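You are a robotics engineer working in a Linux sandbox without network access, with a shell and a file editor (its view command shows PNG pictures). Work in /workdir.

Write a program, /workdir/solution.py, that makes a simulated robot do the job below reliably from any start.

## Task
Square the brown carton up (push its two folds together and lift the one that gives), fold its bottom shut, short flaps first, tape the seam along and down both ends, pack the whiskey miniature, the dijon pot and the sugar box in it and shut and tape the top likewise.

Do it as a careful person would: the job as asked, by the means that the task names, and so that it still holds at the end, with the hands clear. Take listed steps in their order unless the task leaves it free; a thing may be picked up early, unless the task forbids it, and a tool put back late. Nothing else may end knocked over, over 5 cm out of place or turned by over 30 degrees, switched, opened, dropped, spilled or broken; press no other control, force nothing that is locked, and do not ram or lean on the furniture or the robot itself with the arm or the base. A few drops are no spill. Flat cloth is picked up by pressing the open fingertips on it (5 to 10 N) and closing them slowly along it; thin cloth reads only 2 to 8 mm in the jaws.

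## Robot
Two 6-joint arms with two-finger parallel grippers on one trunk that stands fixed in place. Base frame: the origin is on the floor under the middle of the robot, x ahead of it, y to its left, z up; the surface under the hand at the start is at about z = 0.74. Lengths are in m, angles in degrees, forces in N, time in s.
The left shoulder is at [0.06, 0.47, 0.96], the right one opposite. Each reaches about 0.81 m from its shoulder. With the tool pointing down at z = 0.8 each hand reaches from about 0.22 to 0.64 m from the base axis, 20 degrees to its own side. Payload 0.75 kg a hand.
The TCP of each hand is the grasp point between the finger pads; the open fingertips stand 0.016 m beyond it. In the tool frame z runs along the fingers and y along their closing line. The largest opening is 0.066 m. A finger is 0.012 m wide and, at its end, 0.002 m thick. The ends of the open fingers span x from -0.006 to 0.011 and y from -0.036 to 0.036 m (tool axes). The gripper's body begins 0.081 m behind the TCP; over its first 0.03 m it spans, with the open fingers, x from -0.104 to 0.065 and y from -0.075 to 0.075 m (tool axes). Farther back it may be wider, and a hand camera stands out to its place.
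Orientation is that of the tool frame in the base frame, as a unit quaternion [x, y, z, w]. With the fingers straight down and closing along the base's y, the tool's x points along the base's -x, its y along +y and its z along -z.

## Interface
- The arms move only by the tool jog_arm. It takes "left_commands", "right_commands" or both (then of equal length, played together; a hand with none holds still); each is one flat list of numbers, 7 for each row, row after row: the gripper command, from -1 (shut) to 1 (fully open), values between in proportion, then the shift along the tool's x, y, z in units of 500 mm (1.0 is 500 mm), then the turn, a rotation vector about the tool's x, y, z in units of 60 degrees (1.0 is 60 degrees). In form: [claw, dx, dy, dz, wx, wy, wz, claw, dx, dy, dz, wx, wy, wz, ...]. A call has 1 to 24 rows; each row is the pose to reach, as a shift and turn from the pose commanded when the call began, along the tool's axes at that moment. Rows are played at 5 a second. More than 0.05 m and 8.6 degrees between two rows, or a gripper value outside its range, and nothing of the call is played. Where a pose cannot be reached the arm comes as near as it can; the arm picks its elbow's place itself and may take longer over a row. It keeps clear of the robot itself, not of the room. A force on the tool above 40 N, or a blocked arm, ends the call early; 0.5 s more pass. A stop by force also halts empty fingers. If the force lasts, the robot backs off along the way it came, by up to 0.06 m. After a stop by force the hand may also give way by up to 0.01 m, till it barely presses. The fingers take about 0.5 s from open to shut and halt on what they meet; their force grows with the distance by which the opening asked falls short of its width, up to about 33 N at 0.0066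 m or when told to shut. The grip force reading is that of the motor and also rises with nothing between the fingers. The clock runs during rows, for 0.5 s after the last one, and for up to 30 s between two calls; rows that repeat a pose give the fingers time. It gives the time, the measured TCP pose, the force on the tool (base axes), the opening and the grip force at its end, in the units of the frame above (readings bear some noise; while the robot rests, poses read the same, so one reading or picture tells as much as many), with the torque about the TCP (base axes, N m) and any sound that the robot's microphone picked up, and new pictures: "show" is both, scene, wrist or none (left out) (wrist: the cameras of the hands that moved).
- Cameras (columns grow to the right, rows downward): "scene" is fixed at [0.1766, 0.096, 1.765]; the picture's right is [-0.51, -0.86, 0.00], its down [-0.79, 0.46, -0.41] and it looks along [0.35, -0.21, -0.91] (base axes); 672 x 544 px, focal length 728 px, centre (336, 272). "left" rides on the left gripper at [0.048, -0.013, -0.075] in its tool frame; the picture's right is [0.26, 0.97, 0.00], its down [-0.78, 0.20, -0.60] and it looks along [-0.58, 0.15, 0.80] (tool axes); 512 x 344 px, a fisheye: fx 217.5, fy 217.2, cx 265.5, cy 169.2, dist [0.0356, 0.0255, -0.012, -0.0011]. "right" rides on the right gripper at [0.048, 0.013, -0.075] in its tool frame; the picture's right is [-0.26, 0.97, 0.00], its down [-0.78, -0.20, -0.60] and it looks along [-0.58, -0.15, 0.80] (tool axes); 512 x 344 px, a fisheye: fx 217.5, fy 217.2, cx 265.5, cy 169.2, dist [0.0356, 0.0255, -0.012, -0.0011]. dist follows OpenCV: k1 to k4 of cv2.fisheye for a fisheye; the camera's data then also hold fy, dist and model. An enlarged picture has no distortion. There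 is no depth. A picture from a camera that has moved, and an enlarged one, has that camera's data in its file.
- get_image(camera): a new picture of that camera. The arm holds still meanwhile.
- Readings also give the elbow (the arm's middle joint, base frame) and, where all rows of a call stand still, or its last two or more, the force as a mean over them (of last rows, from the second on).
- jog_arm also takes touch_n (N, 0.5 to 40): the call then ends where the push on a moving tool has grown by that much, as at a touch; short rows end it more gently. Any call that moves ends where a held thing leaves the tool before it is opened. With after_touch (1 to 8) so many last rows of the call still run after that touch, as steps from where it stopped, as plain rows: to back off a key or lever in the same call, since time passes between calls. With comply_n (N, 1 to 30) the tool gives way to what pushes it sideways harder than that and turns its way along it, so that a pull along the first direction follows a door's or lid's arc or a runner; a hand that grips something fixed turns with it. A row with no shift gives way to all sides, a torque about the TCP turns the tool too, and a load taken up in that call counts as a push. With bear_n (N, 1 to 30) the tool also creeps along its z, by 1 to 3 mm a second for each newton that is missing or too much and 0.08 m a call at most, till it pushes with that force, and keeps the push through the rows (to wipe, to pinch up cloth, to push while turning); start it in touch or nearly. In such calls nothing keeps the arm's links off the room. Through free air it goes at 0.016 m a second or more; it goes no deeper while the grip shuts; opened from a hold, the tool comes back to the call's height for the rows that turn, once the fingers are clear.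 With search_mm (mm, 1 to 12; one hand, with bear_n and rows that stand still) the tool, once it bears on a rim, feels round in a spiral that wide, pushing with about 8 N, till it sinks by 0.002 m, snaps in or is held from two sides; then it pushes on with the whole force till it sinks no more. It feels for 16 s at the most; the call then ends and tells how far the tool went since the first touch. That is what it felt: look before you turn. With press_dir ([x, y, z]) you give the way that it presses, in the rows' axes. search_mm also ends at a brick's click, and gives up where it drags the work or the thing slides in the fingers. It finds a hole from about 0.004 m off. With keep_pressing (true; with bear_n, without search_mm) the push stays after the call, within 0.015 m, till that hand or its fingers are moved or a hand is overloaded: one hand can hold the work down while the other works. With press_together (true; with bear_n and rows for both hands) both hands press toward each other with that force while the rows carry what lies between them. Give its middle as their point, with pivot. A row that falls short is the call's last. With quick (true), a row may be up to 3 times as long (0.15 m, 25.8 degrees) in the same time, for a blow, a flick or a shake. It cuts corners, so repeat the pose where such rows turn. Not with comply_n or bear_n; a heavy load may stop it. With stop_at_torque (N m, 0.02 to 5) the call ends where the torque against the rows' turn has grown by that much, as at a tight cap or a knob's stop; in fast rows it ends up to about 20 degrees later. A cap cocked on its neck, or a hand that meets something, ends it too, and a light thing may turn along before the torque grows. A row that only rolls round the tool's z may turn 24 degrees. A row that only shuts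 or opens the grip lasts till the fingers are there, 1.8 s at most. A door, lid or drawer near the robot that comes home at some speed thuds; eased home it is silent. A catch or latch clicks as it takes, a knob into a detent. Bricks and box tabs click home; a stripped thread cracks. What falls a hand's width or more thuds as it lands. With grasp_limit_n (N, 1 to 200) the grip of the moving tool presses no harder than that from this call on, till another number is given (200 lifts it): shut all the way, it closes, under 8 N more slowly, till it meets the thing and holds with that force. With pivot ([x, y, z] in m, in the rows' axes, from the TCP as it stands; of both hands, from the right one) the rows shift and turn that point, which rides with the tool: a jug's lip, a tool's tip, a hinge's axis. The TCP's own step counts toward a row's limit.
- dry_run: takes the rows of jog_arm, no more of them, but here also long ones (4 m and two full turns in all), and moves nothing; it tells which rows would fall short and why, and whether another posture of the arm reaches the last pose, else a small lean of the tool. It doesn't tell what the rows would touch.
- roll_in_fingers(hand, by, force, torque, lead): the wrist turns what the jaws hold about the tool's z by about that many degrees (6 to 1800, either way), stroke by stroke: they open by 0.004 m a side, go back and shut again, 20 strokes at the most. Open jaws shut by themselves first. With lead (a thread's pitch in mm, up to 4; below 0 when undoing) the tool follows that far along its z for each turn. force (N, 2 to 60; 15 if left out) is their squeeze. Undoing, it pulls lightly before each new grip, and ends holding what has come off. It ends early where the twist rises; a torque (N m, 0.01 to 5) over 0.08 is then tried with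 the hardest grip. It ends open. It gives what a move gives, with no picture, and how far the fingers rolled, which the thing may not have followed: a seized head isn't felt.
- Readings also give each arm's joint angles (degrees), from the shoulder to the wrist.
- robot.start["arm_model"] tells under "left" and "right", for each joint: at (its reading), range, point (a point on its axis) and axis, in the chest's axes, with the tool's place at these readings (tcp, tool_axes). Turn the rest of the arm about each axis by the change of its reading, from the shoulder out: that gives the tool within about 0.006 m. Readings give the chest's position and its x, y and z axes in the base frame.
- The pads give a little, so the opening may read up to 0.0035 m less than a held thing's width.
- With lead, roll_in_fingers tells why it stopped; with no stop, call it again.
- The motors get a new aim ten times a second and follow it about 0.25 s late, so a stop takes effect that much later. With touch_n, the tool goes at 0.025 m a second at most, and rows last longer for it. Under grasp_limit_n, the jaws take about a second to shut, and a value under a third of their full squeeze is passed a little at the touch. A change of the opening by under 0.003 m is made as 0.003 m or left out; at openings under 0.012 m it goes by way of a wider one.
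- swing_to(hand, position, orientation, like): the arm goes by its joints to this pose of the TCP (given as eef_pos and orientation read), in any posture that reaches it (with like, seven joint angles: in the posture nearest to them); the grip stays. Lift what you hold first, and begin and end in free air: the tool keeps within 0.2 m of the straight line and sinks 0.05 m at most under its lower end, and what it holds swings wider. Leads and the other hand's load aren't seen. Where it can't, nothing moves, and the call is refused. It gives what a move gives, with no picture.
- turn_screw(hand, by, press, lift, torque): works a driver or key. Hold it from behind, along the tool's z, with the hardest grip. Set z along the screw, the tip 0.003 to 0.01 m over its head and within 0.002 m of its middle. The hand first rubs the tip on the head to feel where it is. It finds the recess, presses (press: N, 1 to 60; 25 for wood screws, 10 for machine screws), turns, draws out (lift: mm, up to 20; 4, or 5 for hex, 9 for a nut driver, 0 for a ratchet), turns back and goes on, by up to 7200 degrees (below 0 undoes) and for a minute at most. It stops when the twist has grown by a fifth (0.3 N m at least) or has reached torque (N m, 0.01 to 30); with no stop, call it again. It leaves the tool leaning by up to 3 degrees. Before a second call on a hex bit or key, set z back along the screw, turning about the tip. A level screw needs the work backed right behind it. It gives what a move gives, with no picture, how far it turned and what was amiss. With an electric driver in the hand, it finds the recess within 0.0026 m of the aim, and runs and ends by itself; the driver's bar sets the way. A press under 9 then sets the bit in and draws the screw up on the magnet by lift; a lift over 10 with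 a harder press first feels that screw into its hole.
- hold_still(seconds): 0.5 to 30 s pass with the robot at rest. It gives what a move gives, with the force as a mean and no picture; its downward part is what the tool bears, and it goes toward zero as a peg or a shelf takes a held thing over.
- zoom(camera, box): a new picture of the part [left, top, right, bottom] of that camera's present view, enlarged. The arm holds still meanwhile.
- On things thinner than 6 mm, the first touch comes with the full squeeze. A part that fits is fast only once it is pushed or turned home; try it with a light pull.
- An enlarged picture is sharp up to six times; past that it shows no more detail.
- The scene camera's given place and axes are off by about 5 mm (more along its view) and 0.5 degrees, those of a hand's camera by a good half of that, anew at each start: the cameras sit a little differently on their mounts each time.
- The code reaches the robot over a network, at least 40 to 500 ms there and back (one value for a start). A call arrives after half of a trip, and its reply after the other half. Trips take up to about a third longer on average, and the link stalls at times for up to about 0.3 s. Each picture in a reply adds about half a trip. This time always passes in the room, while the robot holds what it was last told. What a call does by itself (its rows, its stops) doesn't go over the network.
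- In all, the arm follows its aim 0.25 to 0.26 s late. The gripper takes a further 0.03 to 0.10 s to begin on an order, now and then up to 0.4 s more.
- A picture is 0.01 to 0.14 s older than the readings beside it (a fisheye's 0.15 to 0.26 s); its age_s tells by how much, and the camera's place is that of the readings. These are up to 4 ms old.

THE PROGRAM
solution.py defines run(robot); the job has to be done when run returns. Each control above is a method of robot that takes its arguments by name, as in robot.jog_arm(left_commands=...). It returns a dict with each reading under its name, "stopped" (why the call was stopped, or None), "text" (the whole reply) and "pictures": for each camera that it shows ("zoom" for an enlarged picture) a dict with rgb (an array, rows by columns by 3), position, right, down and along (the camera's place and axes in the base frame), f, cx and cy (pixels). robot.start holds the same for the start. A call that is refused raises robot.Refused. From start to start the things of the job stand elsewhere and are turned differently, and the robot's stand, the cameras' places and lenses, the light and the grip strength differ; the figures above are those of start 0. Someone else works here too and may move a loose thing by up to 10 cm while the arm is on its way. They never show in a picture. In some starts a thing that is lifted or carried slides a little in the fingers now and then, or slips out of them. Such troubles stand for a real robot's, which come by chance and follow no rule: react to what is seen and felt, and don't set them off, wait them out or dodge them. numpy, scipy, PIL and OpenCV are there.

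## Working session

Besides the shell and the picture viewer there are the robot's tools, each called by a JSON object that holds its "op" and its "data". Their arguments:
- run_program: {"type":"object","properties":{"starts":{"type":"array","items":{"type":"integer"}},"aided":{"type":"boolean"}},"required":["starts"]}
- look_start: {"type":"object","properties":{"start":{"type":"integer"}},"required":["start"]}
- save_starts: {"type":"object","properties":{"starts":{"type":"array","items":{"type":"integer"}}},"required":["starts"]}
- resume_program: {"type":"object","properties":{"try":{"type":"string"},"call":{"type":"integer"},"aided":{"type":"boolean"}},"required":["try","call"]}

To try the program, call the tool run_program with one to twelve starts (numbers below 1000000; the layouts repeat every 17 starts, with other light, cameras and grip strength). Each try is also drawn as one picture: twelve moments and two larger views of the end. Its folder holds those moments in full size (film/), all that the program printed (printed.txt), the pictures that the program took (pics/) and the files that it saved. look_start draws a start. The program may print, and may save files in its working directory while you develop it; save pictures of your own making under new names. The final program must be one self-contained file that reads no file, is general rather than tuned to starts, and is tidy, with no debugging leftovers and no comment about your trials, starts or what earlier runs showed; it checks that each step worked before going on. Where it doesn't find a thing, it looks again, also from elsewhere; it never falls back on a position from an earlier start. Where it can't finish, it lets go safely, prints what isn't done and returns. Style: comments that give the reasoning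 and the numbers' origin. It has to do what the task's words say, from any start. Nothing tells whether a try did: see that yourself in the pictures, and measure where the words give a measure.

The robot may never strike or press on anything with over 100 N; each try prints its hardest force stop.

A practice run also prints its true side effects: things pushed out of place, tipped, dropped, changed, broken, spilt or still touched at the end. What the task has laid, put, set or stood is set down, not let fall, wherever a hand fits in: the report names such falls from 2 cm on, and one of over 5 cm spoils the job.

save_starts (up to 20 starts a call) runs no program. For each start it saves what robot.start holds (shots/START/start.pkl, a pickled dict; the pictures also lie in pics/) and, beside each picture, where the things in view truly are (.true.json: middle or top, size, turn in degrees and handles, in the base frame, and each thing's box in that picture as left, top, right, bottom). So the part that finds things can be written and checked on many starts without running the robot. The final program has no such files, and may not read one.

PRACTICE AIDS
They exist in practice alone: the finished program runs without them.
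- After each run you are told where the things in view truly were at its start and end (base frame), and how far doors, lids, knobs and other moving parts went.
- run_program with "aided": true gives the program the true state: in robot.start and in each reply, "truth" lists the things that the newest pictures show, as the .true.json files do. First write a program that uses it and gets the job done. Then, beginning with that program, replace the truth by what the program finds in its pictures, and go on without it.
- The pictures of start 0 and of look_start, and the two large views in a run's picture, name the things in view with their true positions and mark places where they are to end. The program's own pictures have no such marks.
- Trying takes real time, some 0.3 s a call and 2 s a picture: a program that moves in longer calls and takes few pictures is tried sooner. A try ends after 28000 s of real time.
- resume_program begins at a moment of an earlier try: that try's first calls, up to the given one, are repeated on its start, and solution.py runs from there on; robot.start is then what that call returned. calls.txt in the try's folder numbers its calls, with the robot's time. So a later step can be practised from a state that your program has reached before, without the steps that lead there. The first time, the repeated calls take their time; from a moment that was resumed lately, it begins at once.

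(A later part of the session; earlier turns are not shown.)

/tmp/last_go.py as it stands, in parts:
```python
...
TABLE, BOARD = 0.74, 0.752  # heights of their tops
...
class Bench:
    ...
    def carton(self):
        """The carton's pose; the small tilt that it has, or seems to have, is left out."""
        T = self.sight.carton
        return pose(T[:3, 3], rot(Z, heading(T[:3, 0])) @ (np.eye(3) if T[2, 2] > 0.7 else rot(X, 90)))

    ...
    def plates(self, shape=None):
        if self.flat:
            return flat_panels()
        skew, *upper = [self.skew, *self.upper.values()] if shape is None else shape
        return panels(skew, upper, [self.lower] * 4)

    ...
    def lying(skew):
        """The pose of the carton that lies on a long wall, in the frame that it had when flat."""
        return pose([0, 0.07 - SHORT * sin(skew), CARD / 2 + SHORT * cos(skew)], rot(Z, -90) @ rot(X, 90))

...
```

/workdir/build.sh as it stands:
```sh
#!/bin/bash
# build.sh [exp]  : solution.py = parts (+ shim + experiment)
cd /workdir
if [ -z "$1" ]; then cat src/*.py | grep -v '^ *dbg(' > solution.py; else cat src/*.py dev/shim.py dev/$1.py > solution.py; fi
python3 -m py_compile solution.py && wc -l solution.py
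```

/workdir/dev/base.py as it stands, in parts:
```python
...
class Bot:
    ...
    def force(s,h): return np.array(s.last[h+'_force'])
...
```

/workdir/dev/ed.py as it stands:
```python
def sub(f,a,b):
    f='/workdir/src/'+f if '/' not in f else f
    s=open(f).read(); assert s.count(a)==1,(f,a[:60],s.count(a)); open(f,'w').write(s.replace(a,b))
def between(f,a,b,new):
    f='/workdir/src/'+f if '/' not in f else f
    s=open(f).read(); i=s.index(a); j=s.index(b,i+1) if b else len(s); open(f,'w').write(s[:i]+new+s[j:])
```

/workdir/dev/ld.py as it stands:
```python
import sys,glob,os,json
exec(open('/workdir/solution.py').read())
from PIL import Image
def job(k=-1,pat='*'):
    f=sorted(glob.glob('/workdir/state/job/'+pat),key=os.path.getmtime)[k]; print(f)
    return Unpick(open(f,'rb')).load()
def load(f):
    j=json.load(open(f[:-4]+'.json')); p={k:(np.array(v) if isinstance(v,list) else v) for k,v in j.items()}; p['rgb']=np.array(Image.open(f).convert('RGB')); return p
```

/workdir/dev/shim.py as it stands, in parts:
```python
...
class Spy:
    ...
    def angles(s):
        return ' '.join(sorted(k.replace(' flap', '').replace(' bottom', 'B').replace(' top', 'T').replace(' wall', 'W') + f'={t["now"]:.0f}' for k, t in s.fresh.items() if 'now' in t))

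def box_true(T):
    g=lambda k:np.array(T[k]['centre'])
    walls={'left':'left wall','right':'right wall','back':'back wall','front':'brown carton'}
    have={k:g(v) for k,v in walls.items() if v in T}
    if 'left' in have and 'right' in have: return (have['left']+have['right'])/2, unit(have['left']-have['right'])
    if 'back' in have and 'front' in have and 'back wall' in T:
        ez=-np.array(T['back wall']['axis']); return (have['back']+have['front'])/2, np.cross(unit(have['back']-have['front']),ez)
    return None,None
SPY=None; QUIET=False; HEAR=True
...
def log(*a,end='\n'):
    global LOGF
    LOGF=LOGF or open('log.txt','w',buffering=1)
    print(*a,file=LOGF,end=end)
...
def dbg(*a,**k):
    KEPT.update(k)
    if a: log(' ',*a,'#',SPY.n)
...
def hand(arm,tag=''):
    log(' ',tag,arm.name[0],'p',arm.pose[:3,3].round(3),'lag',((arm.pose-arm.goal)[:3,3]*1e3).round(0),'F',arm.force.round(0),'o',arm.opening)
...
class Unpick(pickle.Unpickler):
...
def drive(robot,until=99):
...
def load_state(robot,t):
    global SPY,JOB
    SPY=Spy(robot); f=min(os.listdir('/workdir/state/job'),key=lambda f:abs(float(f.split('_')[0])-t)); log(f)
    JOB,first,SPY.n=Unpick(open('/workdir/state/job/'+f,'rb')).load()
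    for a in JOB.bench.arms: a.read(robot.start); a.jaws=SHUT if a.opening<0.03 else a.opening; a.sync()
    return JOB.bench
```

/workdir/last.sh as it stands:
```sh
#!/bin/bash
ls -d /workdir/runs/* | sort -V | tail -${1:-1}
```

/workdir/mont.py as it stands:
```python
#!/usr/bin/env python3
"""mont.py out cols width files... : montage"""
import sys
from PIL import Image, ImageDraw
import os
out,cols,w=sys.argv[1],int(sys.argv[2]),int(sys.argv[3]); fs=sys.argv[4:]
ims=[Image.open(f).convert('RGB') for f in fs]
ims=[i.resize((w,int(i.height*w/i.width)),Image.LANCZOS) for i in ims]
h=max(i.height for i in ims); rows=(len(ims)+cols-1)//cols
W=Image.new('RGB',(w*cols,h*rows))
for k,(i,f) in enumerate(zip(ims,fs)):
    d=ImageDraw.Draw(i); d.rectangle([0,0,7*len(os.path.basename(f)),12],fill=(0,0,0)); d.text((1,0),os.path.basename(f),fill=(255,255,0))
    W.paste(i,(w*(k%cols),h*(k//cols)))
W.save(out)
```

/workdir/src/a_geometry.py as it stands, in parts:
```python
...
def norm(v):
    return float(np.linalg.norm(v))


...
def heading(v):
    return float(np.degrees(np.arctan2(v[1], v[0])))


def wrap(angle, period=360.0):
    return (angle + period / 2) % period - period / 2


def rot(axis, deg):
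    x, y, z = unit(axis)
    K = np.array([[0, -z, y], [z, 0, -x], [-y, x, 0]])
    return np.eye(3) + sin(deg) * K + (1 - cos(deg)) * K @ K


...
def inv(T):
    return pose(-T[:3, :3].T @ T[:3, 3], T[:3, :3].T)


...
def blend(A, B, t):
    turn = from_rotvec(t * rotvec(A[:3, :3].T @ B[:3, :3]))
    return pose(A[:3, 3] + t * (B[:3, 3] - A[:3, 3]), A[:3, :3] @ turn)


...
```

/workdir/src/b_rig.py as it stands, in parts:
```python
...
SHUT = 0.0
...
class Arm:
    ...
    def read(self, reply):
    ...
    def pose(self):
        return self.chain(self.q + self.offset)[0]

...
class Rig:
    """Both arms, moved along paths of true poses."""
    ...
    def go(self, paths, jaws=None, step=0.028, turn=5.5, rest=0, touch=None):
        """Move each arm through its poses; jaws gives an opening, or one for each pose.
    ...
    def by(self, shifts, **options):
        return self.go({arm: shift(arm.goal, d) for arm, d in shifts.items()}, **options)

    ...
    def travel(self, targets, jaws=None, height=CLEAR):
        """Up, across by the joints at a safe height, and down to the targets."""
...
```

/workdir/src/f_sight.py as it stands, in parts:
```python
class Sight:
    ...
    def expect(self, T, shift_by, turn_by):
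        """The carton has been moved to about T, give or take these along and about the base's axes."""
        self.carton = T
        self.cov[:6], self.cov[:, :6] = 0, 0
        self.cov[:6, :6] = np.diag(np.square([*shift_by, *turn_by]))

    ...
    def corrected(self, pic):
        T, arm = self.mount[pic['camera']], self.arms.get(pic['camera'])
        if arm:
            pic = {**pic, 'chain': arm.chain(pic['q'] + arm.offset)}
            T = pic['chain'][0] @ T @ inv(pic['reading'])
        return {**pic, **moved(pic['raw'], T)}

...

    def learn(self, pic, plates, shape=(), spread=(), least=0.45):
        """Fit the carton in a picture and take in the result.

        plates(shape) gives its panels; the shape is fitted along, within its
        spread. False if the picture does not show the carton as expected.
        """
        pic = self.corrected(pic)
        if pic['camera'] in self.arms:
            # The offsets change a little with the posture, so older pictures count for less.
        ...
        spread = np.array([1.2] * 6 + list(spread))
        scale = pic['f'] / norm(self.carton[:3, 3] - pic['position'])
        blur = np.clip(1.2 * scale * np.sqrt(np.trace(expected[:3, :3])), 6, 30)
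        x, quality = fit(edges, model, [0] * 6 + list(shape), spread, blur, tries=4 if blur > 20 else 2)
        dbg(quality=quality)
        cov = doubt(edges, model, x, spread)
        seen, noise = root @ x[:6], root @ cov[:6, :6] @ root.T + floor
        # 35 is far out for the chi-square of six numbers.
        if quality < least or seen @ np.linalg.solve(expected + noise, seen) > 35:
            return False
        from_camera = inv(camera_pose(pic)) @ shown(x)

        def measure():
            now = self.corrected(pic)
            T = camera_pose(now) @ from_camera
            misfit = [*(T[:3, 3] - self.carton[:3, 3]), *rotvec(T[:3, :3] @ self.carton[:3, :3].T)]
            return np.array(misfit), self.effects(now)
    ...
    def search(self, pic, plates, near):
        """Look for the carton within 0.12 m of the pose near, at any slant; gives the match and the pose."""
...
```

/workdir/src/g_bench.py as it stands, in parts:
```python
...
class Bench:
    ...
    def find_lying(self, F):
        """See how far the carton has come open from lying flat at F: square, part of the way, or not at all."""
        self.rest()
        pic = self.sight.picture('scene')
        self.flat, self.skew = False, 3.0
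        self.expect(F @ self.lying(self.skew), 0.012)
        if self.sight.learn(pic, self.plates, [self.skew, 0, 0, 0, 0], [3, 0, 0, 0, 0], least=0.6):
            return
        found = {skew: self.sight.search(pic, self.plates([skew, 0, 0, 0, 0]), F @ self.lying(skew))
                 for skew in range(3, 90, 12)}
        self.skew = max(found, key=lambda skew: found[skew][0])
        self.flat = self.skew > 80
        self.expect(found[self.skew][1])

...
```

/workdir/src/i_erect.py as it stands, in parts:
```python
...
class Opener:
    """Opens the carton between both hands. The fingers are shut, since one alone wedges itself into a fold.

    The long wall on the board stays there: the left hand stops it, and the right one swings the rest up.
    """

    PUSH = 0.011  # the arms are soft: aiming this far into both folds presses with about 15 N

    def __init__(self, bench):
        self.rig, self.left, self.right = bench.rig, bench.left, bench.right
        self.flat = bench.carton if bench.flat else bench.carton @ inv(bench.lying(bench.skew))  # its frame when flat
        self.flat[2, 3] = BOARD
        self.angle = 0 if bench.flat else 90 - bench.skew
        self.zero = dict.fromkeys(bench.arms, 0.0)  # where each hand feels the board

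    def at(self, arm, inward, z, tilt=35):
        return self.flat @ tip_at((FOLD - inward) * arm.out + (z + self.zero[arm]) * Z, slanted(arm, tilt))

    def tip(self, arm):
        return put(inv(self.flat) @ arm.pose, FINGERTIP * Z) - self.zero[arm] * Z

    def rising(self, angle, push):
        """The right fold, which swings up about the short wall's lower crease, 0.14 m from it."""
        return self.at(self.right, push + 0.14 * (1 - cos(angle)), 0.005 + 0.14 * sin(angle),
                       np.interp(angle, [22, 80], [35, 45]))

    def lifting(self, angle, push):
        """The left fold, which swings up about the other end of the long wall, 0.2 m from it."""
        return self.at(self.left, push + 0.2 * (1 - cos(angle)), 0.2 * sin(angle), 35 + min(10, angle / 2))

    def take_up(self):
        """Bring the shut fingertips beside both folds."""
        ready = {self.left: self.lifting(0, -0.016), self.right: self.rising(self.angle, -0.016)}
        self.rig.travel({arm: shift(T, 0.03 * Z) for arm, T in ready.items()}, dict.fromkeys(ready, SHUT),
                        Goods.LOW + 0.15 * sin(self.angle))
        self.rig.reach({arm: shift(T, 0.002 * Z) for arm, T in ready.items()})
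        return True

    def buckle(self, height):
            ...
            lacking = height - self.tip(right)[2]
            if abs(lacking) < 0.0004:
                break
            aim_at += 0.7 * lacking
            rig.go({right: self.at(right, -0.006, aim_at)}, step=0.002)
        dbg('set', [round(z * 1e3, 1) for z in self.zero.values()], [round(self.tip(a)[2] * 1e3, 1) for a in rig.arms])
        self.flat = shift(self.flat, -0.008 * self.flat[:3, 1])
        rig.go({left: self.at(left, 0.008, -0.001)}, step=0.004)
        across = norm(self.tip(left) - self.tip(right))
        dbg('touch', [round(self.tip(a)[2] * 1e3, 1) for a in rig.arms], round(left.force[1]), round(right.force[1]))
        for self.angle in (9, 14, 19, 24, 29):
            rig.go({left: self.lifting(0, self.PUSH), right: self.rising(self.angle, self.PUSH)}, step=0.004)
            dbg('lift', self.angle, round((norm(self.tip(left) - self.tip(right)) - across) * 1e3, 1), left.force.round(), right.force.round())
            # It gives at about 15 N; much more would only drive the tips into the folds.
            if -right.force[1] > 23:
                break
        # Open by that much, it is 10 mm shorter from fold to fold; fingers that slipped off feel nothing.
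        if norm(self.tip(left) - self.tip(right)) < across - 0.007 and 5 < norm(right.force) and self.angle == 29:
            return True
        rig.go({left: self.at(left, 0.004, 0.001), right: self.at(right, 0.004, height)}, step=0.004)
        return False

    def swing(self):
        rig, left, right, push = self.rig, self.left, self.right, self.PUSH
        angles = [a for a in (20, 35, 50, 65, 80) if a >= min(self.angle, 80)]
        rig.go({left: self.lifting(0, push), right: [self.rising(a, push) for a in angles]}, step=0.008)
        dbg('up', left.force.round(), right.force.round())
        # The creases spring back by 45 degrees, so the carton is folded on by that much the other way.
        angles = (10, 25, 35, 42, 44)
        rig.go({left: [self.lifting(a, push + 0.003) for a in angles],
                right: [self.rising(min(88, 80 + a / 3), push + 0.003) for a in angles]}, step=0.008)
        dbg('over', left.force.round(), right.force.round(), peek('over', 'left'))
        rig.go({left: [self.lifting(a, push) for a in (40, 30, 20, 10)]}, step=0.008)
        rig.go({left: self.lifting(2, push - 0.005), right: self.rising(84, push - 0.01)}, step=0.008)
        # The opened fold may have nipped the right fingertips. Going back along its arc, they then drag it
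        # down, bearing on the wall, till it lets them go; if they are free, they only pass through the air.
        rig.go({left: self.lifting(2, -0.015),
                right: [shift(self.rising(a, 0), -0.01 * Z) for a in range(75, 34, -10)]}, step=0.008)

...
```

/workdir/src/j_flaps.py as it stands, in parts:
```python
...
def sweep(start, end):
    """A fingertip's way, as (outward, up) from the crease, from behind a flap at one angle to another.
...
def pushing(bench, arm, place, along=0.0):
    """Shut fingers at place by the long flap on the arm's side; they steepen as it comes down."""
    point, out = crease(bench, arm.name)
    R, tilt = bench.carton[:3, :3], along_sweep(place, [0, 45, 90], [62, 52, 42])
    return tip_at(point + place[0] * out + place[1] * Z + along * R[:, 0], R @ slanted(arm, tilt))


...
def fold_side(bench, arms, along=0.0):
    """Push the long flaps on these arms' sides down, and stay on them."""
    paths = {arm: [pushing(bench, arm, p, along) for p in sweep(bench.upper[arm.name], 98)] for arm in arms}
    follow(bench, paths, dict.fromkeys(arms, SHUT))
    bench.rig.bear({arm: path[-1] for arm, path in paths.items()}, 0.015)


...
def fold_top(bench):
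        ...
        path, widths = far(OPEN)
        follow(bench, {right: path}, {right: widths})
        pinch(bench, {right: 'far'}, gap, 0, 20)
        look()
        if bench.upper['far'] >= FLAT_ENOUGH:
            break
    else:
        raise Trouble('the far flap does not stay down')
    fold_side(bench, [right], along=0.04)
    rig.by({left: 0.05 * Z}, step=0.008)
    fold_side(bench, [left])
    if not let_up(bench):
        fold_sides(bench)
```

```bash
cd /workdir && cat > dev/skewtest.py <<'E'
exec(open('/workdir/dev/ld.py').read())
import time
def state_at(t):
    f=min(glob.glob('/workdir/state/job/*'),key=lambda f:abs(float(os.path.basename(f).split('_')[0])-t)); return Unpick(open(f,'rb')).load()[0]
for run in sys.argv[1:]:
    L=open(f'/workdir/runs/{run}/log.txt').read(); t=float(re.search(r'D2#\d+ t=(\d+)',L).group(1)); n=int(re.search(r'D2#(\d+)',L).group(1))
    calls=[l.split() for l in open(f'/workdir/runs/{run}/calls.txt')]; t=float(calls[n-1][1])
    J=state_at(t); b=J.bench
    fs=sorted(glob.glob(f'/workdir/runs/{run}/pics/*_scene.png'),key=lambda f:int(os.path.basename(f).split('_')[0]))
    k=n+sum(1 for c in calls[:n] if c[3] in('get_image',))
    fs=[f for f in fs if int(os.path.basename(f).split('_')[0])<=k+3][-2:]
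    pic=b.sight.corrected({'camera':'scene','raw':load(fs[0])})
    F=b.carton@inv(b.lying(b.skew)); F[2,3]=BOARD; t0=time.time()
    b.flat=False
    print(run,os.path.basename(fs[0]),[(s,round(float(b.sight.search(pic,b.plates([s,0,0,0,0]),F@b.lying(s))[0]),2)) for s in (-9,3,15,27,39,51)],round(time.time()-t0))
E
python3 dev/skewtest.py 127_start104 123_start101 123_start102 123_start103 123_start105 123_start108
cat > dev/exp.py <<'E'
def run(robot):
    b=load_state(robot,1261); rig=b.rig; l,r=b.left,b.right
    l.jaws=0.04
    b.upper.update(far=90.,near=100.,left=-54.,right=-57.); b.expect(pose([0.366,-0.055,0.805],rot(Z,3.4)))
    _go=Rig.go
    paths=[pushing(b,r,p,0.04) for p in sweep(-57,98)]
    rig.travel({r:paths[0]},{r:SHUT},b.carton[2,3]+0.14)
    for i,T in enumerate(paths[1:]):
        rig.go({r:T},step=0.008); SPY.get_image(camera='right'); c,ex=box_true(SPY.fresh); SPY.get_image(camera='scene')
        if c is None: c,ex=box_true(SPY.fresh)
        log(i,None if c is None else (c.round(3),round(wrap(heading(ex),180),1)),SPY.angles(),r.force.round(),l.force.round(),((r.pose-r.goal)[:3,3]*1e3).round())
E
./build.sh exp
```

```text
127_start104 255_scene.png [(-9, 0.33), (3, 0.37), (15, 0.33), (27, 0.31), (39, 0.34), (51, 0.34)] 12
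123_start101 285_scene.png [(-9, 0.64), (3, 0.87), (15, 0.59), (27, 0.58), (39, 0.49), (51, 0.42)] 10
123_start102 274_scene.png [(-9, 0.82), (3, 0.89), (15, 0.77), (27, 0.71), (39, 0.67), (51, 0.56)] 10
123_start103 276_scene.png [(-9, 0.75), (3, 0.93), (15, 0.61), (27, 0.61), (39, 0.55), (51, 0.53)] 11
123_start105 286_scene.png [(-9, 0.73), (3, 0.86), (15, 0.79), (27, 0.62), (39, 0.7), (51, 0.37)] 10
123_start108 241_scene.png [(-9, 0.34), (3, 0.3), (15, 0.28), (27, 0.34), (39, 0.29), (51, 0.33)] 13
2409 solution.py
```

{"op": "resume_program", "data": {"try": "123_start108", "call": 695, "aided": true}}

```text
start 108: the program ran to its end; ended at 1408 s after 36 calls; force stops 0; side effects: parcel right top is still touched; parcel front top is still touched; picture: runs/128_start108/film.png
truly, at the start (base frame, m): brown carton middle [0.403, -0.232, 0.754], turned -91.0 degrees; whiskey miniature middle [0.273, -0.007, 0.792], turned -127.0 degrees; brown carton inside top [0.358, -0.231, 0.825], turned -91.0 degrees; dijon pot middle [0.397, 0.154, 0.785], turned 68.0 degrees; sugar box middle [0.425, -0.04, 0.791], turned 97.0 degrees; brown carton back top flap middle [0.487, -0.373, 0.763], turned to 0.0 degrees (shut 90.0, open 0.0); brown carton back wall middle [0.4, -0.372, 0.763], turned to 178.0 degrees (shut 90.0, open 0.0); brown carton back bottom flap middle [0.314, -0.37, 0.763], turned to 0.0 degrees (shut 90.0, open 0.0); carton leaflet middle [0.657, -0.265, 0.873], turned -90.0 degrees; red tape gun middle [0.346, -0.553, 0.781], turned -1.0 degrees; brown carton front top flap middle [0.489, -0.233, 0.754], turned to 0.0 degrees (shut 90.0, open 0.0); brown carton left bottom flap middle [0.321, -0.2, 0.76], turned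 to 0.0 degrees (shut 90.0, open 0.0); brown carton left wall middle [0.403, -0.202, 0.76], turned to 2.0 degrees (shut 90.0, open 0.0); brown carton left top flap middle [0.486, -0.203, 0.76], turned to 0.0 degrees (shut 90.0, open 0.0); grey packing board middle [0.352, -0.238, 0.746], turned -91.0 degrees; brown carton front bottom flap middle [0.316, -0.23, 0.754], turned to 0.0 degrees (shut 90.0, open 0.0)
truly, at the end (base frame, m): brown carton middle [0.38, -0.121, 0.804], turned -171.0 degrees; whiskey miniature middle [0.365, -0.088, 0.795], turned -118.0 degrees; brown carton inside top [0.368, -0.05, 0.76], turned -171.0 degrees; dijon pot middle [0.302, -0.061, 0.792], turned 67.0 degrees; sugar box middle [0.356, -0.022, 0.794], turned 97.0 degrees; brown carton front top flap middle [0.374, -0.086, 0.855], turned to 90.4 degrees (shut 90.0, open 0.0); brown carton right top flap middle [0.3, -0.059, 0.848], turned to 94.6 degrees (shut 90.0, open 0.0); brown carton left top flap middle [0.431, -0.042, 0.85], turned to 91.3 degrees (shut 90.0, open 0.0); brown carton right wall middle [0.265, -0.066, 0.804], turned to 87.3 degrees (shut 90.0, open 0.0); brown carton back top flap middle [0.347, 0.049, 0.875], turned to -55.9 degrees (shut 90.0, open 0.0); brown carton back wall middle [0.351, 0.02, 0.804], turned to 92.7 degrees (shut 90.0, open 0.0); brown carton left wall middle [0.466, -0.035, 0.804], turned to 87.3 degrees (shut 90.0, open 0.0); brown carton front bottom flap middle [0.374, -0.086, 0.754], turned to 90.0 degrees (shut 90.0, open 0.0); brown carton left bottom flap middle [0.431, -0.042, 0.757], turned to 89.7 degrees (shut 90.0, open 0.0); brown carton back bottom flap middle [0.357, -0.016, 0.754], turned to 90.0 degrees (shut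 90.0, open 0.0); grey packing board middle [0.352, -0.238, 0.746], turned -91.0 degrees
truly, parts that move: brown carton back top flap turns from 90 (shut) to 0 (open) degrees: 0 at the start, -109.1 to 2.2 on the way, -55.9 at the end; brown carton back wall turns from 90 (shut) to 0 (open) degrees: 178 at the start, 45 to 178 on the way, 92.7 at the end; brown carton back bottom flap turns from 90 (shut) to 0 (open) degrees: 0 at the start, 0 to 90.4 on the way, 90 at the end; brown carton front top flap turns from 90 (shut) to 0 (open) degrees: 0 at the start, -111.6 to 90.4 on the way, 90.4 at the end; brown carton left bottom flap turns from 90 (shut) to 0 (open) degrees: 0 at the start, 0 to 160.5 on the way, 89.7 at the end; brown carton left wall turns from 90 (shut) to 0 (open) degrees: 2 at the start, 2 to 135 on the way, 87.3 at the end; brown carton left top flap turns from 90 (shut) to 0 (open) degrees: 0 at the start, -0.3 to 162.4 on the way, 91.3 at the end; brown carton front bottom flap turns from 90 (shut) to 0 (open) degrees: 0 at the start, -1.5 to 90.4 on the way, 90 at the end
```

```bash
cd /workdir && sed -E 's/array//g; s/ (back|front|left|right)B=-?[0-9]+//g' $(./last.sh 1)/log.txt
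```

```text
1261.3_0.3620_-0.7278.pkl
0 (([ 0.363, -0.06 ,  0.804]), 2.8) backT=-56 backW=93 frontT=-57 leftT=91 leftW=87 rightT=98 rightW=87 [-7. -4.  4.] [ 2. -2.  4.] [-1.  1. -1.]
1 (([ 0.363, -0.06 ,  0.804]), 3.1) backT=-56 backW=93 frontT=-57 leftT=91 leftW=87 rightT=98 rightW=87 [-2. -1. -6.] [ 2. -1.  4.] [-1.  2. -2.]
2 (([ 0.363, -0.06 ,  0.804]), 3.1) backT=-56 backW=93 frontT=-45 leftT=91 leftW=87 rightT=97 rightW=87 [-0. -1. -7.] [ 1. -1.  4.] [-0.  1. -1.]
3 (([ 0.363, -0.06 ,  0.804]), 3.4) backT=-56 backW=93 frontT=-28 leftT=91 leftW=87 rightT=97 rightW=87 [-1. -4. -6.] [ 0. -1.  3.] [ 1. -0. -2.]
4 (([ 0.363, -0.059,  0.804]), 3.9) backT=-56 backW=93 frontT=-10 leftT=91 leftW=87 rightT=96 rightW=87 [-4. -4.  0.] [1. 0. 4.] [-0. -1. -3.]
5 (([ 0.365, -0.052,  0.804]), 8.2) backT=-56 backW=93 frontT=2 leftT=91 leftW=87 rightT=96 rightW=87 [-6. -7.  1.] [0. 0. 4.] [-1. -0. -3.]
6 (([ 0.365, -0.051,  0.804]), 8.4) backT=-56 backW=93 frontT=23 leftT=91 leftW=87 rightT=96 rightW=87 [-7. -8.  2.] [1. 1. 5.] [ 2. -2. -2.]
7 (([ 0.365, -0.05 ,  0.804]), 8.7) backT=-56 backW=93 frontT=48 leftT=91 leftW=87 rightT=95 rightW=87 [-7. -8.  5.] [ 0. -1.  4.] [1. 0. 2.]
8 (([ 0.365, -0.05 ,  0.804]), 8.7) backT=-56 backW=93 frontT=72 leftT=91 leftW=87 rightT=95 rightW=87 [-7. -9.  7.] [0. 0. 4.] [0. 2. 5.]
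9 (([ 0.366, -0.05 ,  0.804]), 8.8) backT=-56 backW=93 frontT=90 leftT=91 leftW=87 rightT=95 rightW=87 [-6. -6. 13.] [ 1. -0.  4.] [-0.  4. 10.]
```

```bash
cd /workdir && python3 - <<'E'
import sys; sys.path.insert(0,'dev')
from ed import *
sub('/workdir/dev/exp.py',"    _go=Rig.go\n","    hand(l); rig.by({l:-0.013*Z},step=0.006); hand(l)\n")
sub('/workdir/dev/exp.py',"""    for i,T in enumerate(paths[1:]):
""","""    paths=paths[:5]+[blend(paths[4+k],paths[5+k],t) for k in range(2) for t in (.33,.67,1)]+paths[7:]
    for i,T in list(enumerate(paths[1:]))[2:]:
""")
E
./build.sh exp
```

```text
2410 solution.py
```

{"op": "resume_program", "data": {"try": "123_start108", "call": 695, "aided": true}}

```text
start 108: the program ran to its end; ended at 1413 s after 42 calls; force stops 0; side effects: parcel right top is still touched; parcel front top is still touched; picture: runs/129_start108/film.png
truly, at the start (base frame, m): brown carton middle [0.403, -0.232, 0.754], turned -91.0 degrees; whiskey miniature middle [0.273, -0.007, 0.792], turned -127.0 degrees; brown carton inside top [0.358, -0.231, 0.825], turned -91.0 degrees; dijon pot middle [0.397, 0.154, 0.785], turned 68.0 degrees; sugar box middle [0.425, -0.04, 0.791], turned 97.0 degrees; brown carton back top flap middle [0.487, -0.373, 0.763], turned to 0.0 degrees (shut 90.0, open 0.0); brown carton back wall middle [0.4, -0.372, 0.763], turned to 178.0 degrees (shut 90.0, open 0.0); brown carton back bottom flap middle [0.314, -0.37, 0.763], turned to 0.0 degrees (shut 90.0, open 0.0); carton leaflet middle [0.657, -0.265, 0.873], turned -90.0 degrees; red tape gun middle [0.346, -0.553, 0.781], turned -1.0 degrees; brown carton front top flap middle [0.489, -0.233, 0.754], turned to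 0.0 degrees (shut 90.0, open 0.0); brown carton left bottom flap middle [0.321, -0.2, 0.76], turned to 0.0 degrees (shut 90.0, open 0.0); brown carton left wall middle [0.403, -0.202, 0.76], turned to 2.0 degrees (shut 90.0, open 0.0); brown carton left top flap middle [0.486, -0.203, 0.76], turned to 0.0 degrees (shut 90.0, open 0.0); grey packing board middle [0.352, -0.238, 0.746], turned -91.0 degrees; brown carton front bottom flap middle [0.316, -0.23, 0.754], turned to 0.0 degrees (shut 90.0, open 0.0)
truly, at the end (base frame, m): brown carton middle [0.373, -0.128, 0.804], turned -175.0 degrees; whiskey miniature middle [0.361, -0.094, 0.795], turned -121.0 degrees; sugar box middle [0.356, -0.028, 0.794], turned 94.0 degrees; brown carton front top flap middle [0.37, -0.093, 0.855], turned to 90.4 degrees (shut 90.0, open 0.0); brown carton right top flap middle [0.295, -0.062, 0.838], turned to 111.5 degrees (shut 90.0, open 0.0); brown carton left top flap middle [0.429, -0.052, 0.85], turned to 91.4 degrees (shut 90.0, open 0.0); brown carton right wall middle [0.262, -0.067, 0.804], turned to 87.3 degrees (shut 90.0, open 0.0); brown carton back top flap middle [0.351, 0.043, 0.875], turned to -55.9 degrees (shut 90.0, open 0.0); brown carton back wall middle [0.353, 0.014, 0.804], turned to 92.7 degrees (shut 90.0, open 0.0); brown carton left wall middle [0.465, -0.047, 0.804], turned to 87.3 degrees (shut 90.0, open 0.0); brown carton left bottom flap middle [0.429, -0.052, 0.757], turned to 89.7 degrees (shut 90.0, open 0.0); grey packing board middle [0.352, -0.238, 0.746], turned -91.0 degrees; carton leaflet middle [0.657, -0.265, 0.873], turned -90.0 degrees
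truly, parts that move: brown carton back top flap turns from 90 (shut) to 0 (open) degrees: 0 at the start, -55.9 to 0 on the way, -55.9 at the end; brown carton back wall turns from 90 (shut) to 0 (open) degrees: 178 at the start, 92.7 to 178 on the way, 92.7 at the end; brown carton back bottom flap turns from 90 (shut) to 0 (open) degrees: 0 at the start, 0 to 90 on the way, 90 at the end; brown carton front top flap turns from 90 (shut) to 0 (open) degrees: 0 at the start, -57.3 to 90.4 on the way, 90.4 at the end; brown carton left bottom flap turns from 90 (shut) to 0 (open) degrees: 0 at the start, 0 to 89.7 on the way, 89.7 at the end; brown carton left wall turns from 90 (shut) to 0 (open) degrees: 2 at the start, 2 to 87.3 on the way, 87.3 at the end; brown carton left top flap turns from 90 (shut) to 0 (open) degrees: 0 at the start, 0 to 91.4 on the way, 91.4 at the end; brown carton front bottom flap turns from 90 (shut) to 0 (open) degrees: 0 at the start, 0 to 90 on the way, 90 at the end
```

```bash
cd /workdir && sed -E 's/array//g; s/ (back|front|left|right)B=-?[0-9]+//g; s/backT=-5.//; s/(back|right)W=..//g' $(./last.sh 1)/log.txt; python3 mont.py v/a.png 3 430 $(ls $(./last.sh 1)/pics/*_right.png | sed -n '3p;6p'; ls $(./last.sh 1)/pics/*_scene.png | sed -n '6p')
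```

```text
1261.3_0.3620_-0.7278.pkl
   l p [ 0.3   -0.028  0.867] lag [0. 0. 0.] F [ 2. -3.  4.] o 0.04
   l p [ 0.3   -0.028  0.864] lag [-0.  0. 11.] F [ 1.  0. 12.] o 0.04
2 (([ 0.363, -0.06 ,  0.804]), 3.1)   frontT=-45 leftT=91 leftW=87 rightT=111  [-1. -3. -6.] [-0.  1. 12.] [-1. -0.  0.]
3 (([ 0.363, -0.06 ,  0.804]), 3.4)   frontT=-27 leftT=91 leftW=87 rightT=111  [-1. -3. -1.] [ 0.  1. 12.] [-0.  0. -1.]
4 (([ 0.363, -0.06 ,  0.804]), 3.4)   frontT=-22 leftT=91 leftW=87 rightT=111  [-1. -3. -5.] [ 1.  3. 12.] [ 0. -1. -1.]
5 (([ 0.363, -0.06 ,  0.804]), 3.7)   frontT=-17 leftT=91 leftW=87 rightT=111  [-2. -5. -5.] [ 2.  0. 13.] [ 1. -2. -2.]
6 (([ 0.363, -0.059,  0.804]), 3.9)   frontT=-11 leftT=91 leftW=87 rightT=111  [-3. -6. -2.] [ 2. -1. 14.] [-1. -2. -3.]
7 (([ 0.363, -0.058,  0.804]), 4.2)   frontT=-5 leftT=91 leftW=87 rightT=111  [-4. -5. -2.] [ 2. -0. 13.] [-0. -3. -3.]
8 (([ 0.363, -0.058,  0.804]), 4.8)   frontT=3 leftT=91 leftW=87 rightT=111  [-3. -6. -1.] [ 1. -0. 12.] [-1. -2. -3.]
9 (([ 0.363, -0.058,  0.804]), 4.8)   frontT=9 leftT=91 leftW=87 rightT=111  [-6. -7.  0.] [ 0.  0. 12.] [-1. -3. -4.]
10 (([ 0.363, -0.058,  0.804]), 5.1)   frontT=32 leftT=91 leftW=87 rightT=111  [-6. -9.  2.] [ 0.  1. 13.] [ 0. -2. -1.]
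11 (([ 0.363, -0.058,  0.804]), 5.1)   frontT=52 leftT=91 leftW=87 rightT=111  [-8. -8.  4.] [ 1.  0. 12.] [ 0. -1.  2.]
12 (([ 0.364, -0.058,  0.804]), 5.3)   frontT=76 leftT=91 leftW=87 rightT=112  [ -8. -10.   6.] [ 2.  0. 12.] [ 0. -0.  3.]
13 (([ 0.364, -0.058,  0.804]), 5.3)   frontT=90 leftT=91 leftW=87 rightT=112  [ -8. -11.  13.] [ 1.  1. 10.] [ 1.  2. 10.]
```

View /workdir/v/a.png

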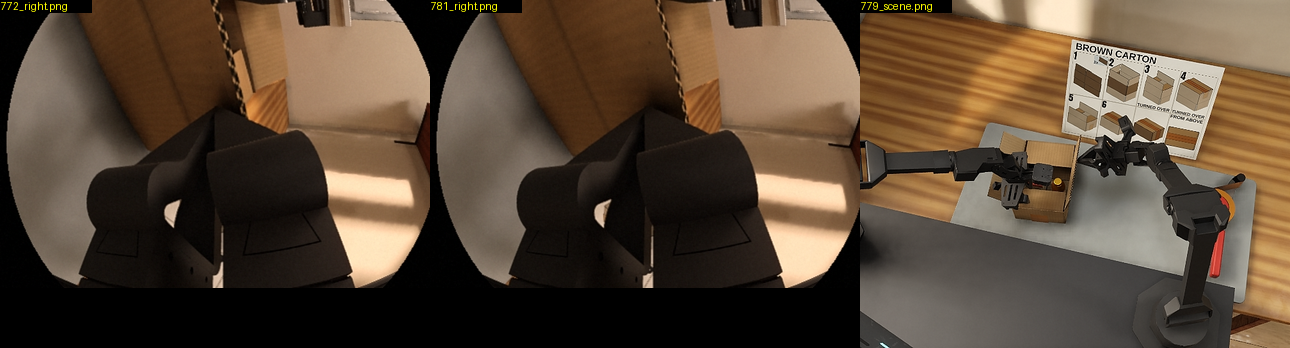

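```bash
cd /workdir && ls runs/127_start104/pics/*_scene.png | tail -3; cat > dev/skewtest.py <<'E'
exec(open('/workdir/dev/ld.py').read())
def state_at(t):
    f=min(glob.glob('/workdir/state/job/*'),key=lambda f:abs(float(os.path.basename(f).split('_')[0])-t)); return Unpick(open(f,'rb')).load()[0]
b=state_at(438.2).bench
fs=sorted(glob.glob(f'/workdir/runs/127_start104/pics/*_scene.png'),key=lambda f:int(os.path.basename(f).split('_')[0]))
pic=b.sight.corrected({'camera':'scene','raw':load(fs[-2])})
F=b.carton@inv(b.lying(b.skew)); F[2,3]=BOARD; print(b.carton[:3,3],b.skew)
print([(s,round(float(b.sight.search(pic,b.plates([s,0,0,0,0]),F@b.lying(s))[0]),2)) for s in (-9,3,15,27,31,39,51,63)])
E
python3 dev/skewtest.py;  python3 mont.py v/a.png 3 430 $(ls runs/127_start104/pics/*.png | tail -4 | head -3)
```

```text
runs/127_start104/pics/255_scene.png
runs/127_start104/pics/300_scene.png
runs/127_start104/pics/309_scene.png
[ 0.37  -0.059  0.82 ] -5.0
[(-9, 0.5), (3, 0.62), (15, 0.59), (27, 0.84), (31, 0.89), (39, 0.58), (51, 0.36), (63, 0.31)]
```

View /workdir/v/a.png

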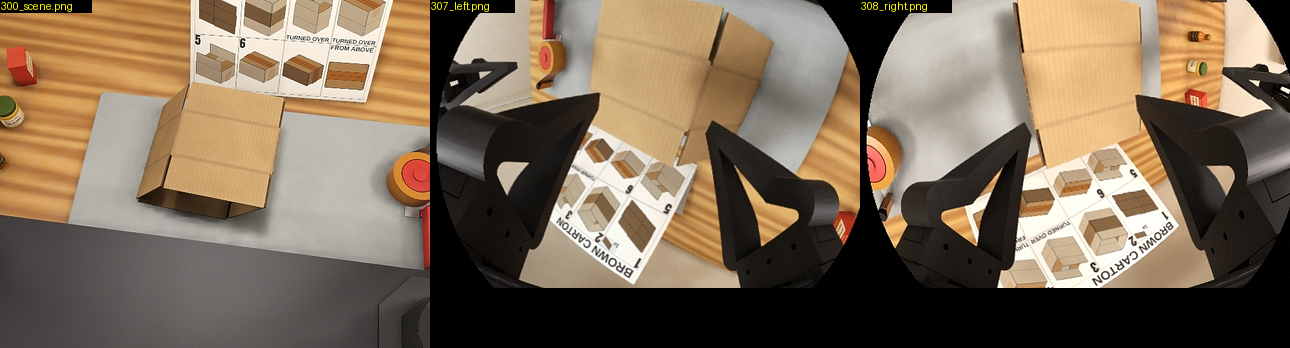

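```bash
cd /workdir && python3 - <<'E'
import sys; sys.path.insert(0,'dev')
from ed import *
between('g_bench.py',"        self.flat, self.skew = False, 3.0\n","        self.skew = max(found","""        self.flat = False
        found = {skew: self.sight.search(pic, self.plates([skew, 0, 0, 0, 0]), F @ self.lying(skew))
                 for skew in range(3, 90, 7)}
""")
sub('f_sight.py',"shape=(), spread=(), least=0.45):","shape=(), spread=()):")
sub('f_sight.py',"if quality < least or","if quality < 0.45 or")
sub('i_erect.py','''    PUSH = 0.011  # the arms are soft: aiming this far into both folds presses with about 15 N

    def __init__(self, bench):
        self.rig, self.left, self.right = bench.rig, bench.left, bench.right
''','''    def __init__(self, bench):
        self.rig, self.left, self.right = bench.rig, bench.left, bench.right
        self.push = 0.011  # the arms are soft: aiming this far into both folds presses with about 15 N
''')
sub('i_erect.py','''    def take_up(self):
''','''    def ease(self, most):
        """Push less if the hands read more than that; a firm push drives the fingertips into the folds."""
        firm = (self.left.force[1] - self.right.force[1]) / 2
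        self.push = max(0.006, self.push - 0.0005 * max(0.0, firm - most))

    def take_up(self):
''')
sub('i_erect.py',"""        across = norm(self.tip(left) - self.tip(right))
""","""        across = norm(self.tip(left) - self.tip(right))
        self.ease(14)
""")
sub('i_erect.py',"rig.go({left: self.lifting(0, self.PUSH), right: self.rising(self.angle, self.PUSH)}, step=0.004)","rig.go({left: self.lifting(0, self.push), right: self.rising(self.angle, self.push)}, step=0.004)")
sub('i_erect.py',"""            if -right.force[1] > 23:
                break
""","""            if -right.force[1] > 23:
                break
            self.ease(19)
""")
sub('i_erect.py',"            # It gives at about 15 N; much more would only drive the tips into the folds.\n","            # It gives at about 15 N, or not at all.\n")
sub('i_erect.py',"self.rig, self.left, self.right, self.PUSH","self.rig, self.left, self.right, self.push")
sub('i_erect.py',"dbg('up', ","dbg('up', round(push * 1e3, 1), ")
sub('j_flaps.py',"""    fold_side(bench, [right], along=0.04)
""","""    # With less than 10 N on it, the carton would swivel away from the next push.
    for _ in range(3):
        dbg('hold', left.force.round())
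        if left.force[2] < 10:
            rig.by({left: -0.005 * Z}, step=0.005)
    fold_side(bench, [right], along=0.04)
""")
E
cat > dev/exp.py <<'E'
def run(robot):
    drive(robot,4)
E
./build.sh exp
```

```text
2408 solution.py
```

{"op": "resume_program", "data": {"try": "123_start104", "call": 186, "aided": true}}

```text
start 104: the program ran to its end; ended at 2295 s after 840 calls; force stops 4, the hardest at 61 N; side effects: none; picture: runs/130_start104/film.png
truly, at the start (base frame, m): brown carton middle [0.321, -0.087, 0.754], turned -90.0 degrees; whiskey miniature middle [0.225, 0.2, 0.792], turned -15.0 degrees; brown carton inside top [0.277, -0.087, 0.825], turned -90.0 degrees; dijon pot middle [0.394, 0.209, 0.785], turned -51.0 degrees; sugar box middle [0.505, 0.086, 0.791], turned -151.0 degrees; brown carton left wall middle [0.321, -0.057, 0.76], turned to 2.0 degrees (shut 90.0, open 0.0); brown carton left top flap middle [0.404, -0.057, 0.76], turned to 0.0 degrees (shut 90.0, open 0.0); brown carton left bottom flap middle [0.239, -0.057, 0.76], turned to 0.0 degrees (shut 90.0, open 0.0); brown carton front bottom flap middle [0.235, -0.087, 0.754], turned to 0.0 degrees (shut 90.0, open 0.0); brown carton front top flap middle [0.408, -0.087, 0.754], turned to 0.0 degrees (shut 90.0, open 0.0); brown carton back bottom flap middle [0.236, -0.227, 0.763], turned to 0.0 degrees (shut 90.0, open 0.0); brown carton back wall middle [0.322, -0.227, 0.763], turned to 178.0 degrees (shut 90.0, open 0.0); grey packing board middle [0.347, -0.157, 0.746], turned -90.0 degrees; brown carton back top flap middle [0.408, -0.227, 0.763], turned to 0.0 degrees (shut 90.0, open 0.0)
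truly, at the end (base frame, m): brown carton middle [0.327, -0.291, 0.754], turned -79.0 degrees; whiskey miniature middle [0.32, 0.46, 0.78], turned -15.0 degrees; dijon pot middle [0.433, 0.455, 0.773], turned -55.0 degrees; sugar box middle [0.555, 0.458, 0.779], turned -160.0 degrees; brown carton right bottom flap middle [0.271, -0.437, 0.817], turned to 0.8 degrees (shut 90.0, open 0.0); brown carton back bottom flap middle [0.254, -0.369, 0.882], turned to -0.1 degrees (shut 90.0, open 0.0); red tape gun middle [0.348, -0.475, 0.781], turned -1.0 degrees; brown carton right wall middle [0.352, -0.422, 0.817], turned to 63.1 degrees (shut 90.0, open 0.0); brown carton back wall middle [0.338, -0.353, 0.882], turned to 116.9 degrees (shut 90.0, open 0.0)
truly, parts that move: brown carton left wall turns from 90 (shut) to 0 (open) degrees: 2 at the start, 2 to 135.1 on the way, 63.1 at the end; brown carton left top flap turns from 90 (shut) to 0 (open) degrees: 0 at the start, 0 to 0 on the way, 0 at the end; brown carton left bottom flap turns from 90 (shut) to 0 (open) degrees: 0 at the start, 0 to 1 on the way, 0.8 at the end; brown carton front bottom flap turns from 90 (shut) to 0 (open) degrees: 0 at the start, 0 to 1 on the way, 0.9 at the end; brown carton front top flap turns from 90 (shut) to 0 (open) degrees: 0 at the start, 0 to 0.7 on the way, 0.5 at the end; brown carton back bottom flap turns from 90 (shut) to 0 (open) degrees: 0 at the start, -0.1 to 0 on the way, -0.1 at the end; brown carton back wall turns from 90 (shut) to 0 (open) degrees: 178 at the start, 45 to 178 on the way, 116.9 at the end; brown carton back top flap turns from 90 (shut) to 0 (open) degrees: 0 at the start, 0 to 0 on the way, 0 at the end
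[stop] 251 Squaring up again: stopped in row 13 (right hand): the force on the tool passed its limit at 61 N (the readings are from after the stop); the commanded pose is now the measured one
Trouble with squaring the carton up: the carton does not stay square.
[stop] 597 Squaring up again: stopped in row 19 (left hand): the force on the tool passed its limit at 40 N (the readings are from after the stop); the commanded pose is now the measured one
[stop] 627 Squaring up again: stopped in row 22 (left hand): the force on the tool passed its limit at 40 N (the readings are from after the stop); the commanded pose is now the measured one
Trouble with squaring the carton up: the carton does not stay square.
[stop] 808 Squaring up again: stopped in row 16 (left hand): the force on the tool passed its limit at 40 N (the readings are from after the stop); the commanded pose is now the measured one
Squaring up again: the left hand cannot reach [ 0.32 -0.22  0.89]
Squaring up again: the left hand cannot reach [ 0.31 -0.19  0.77]
Squaring up again: the left hand cannot reach [ 0.31 -0.19  0.77]
Squaring up again: the left hand cannot reach [ 0.31 -0.19  0.77]
Squaring up again: the left hand cannot reach [ 0.31 -0.19  0.77]
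Squaring up again: the left hand cannot reach [ 0.31 -0.19  0.77]
Squaring up again: the left hand cannot reach [ 0.31 -0.19  0.77]
Trouble with squaring the carton up: the carton does not stay square.
```

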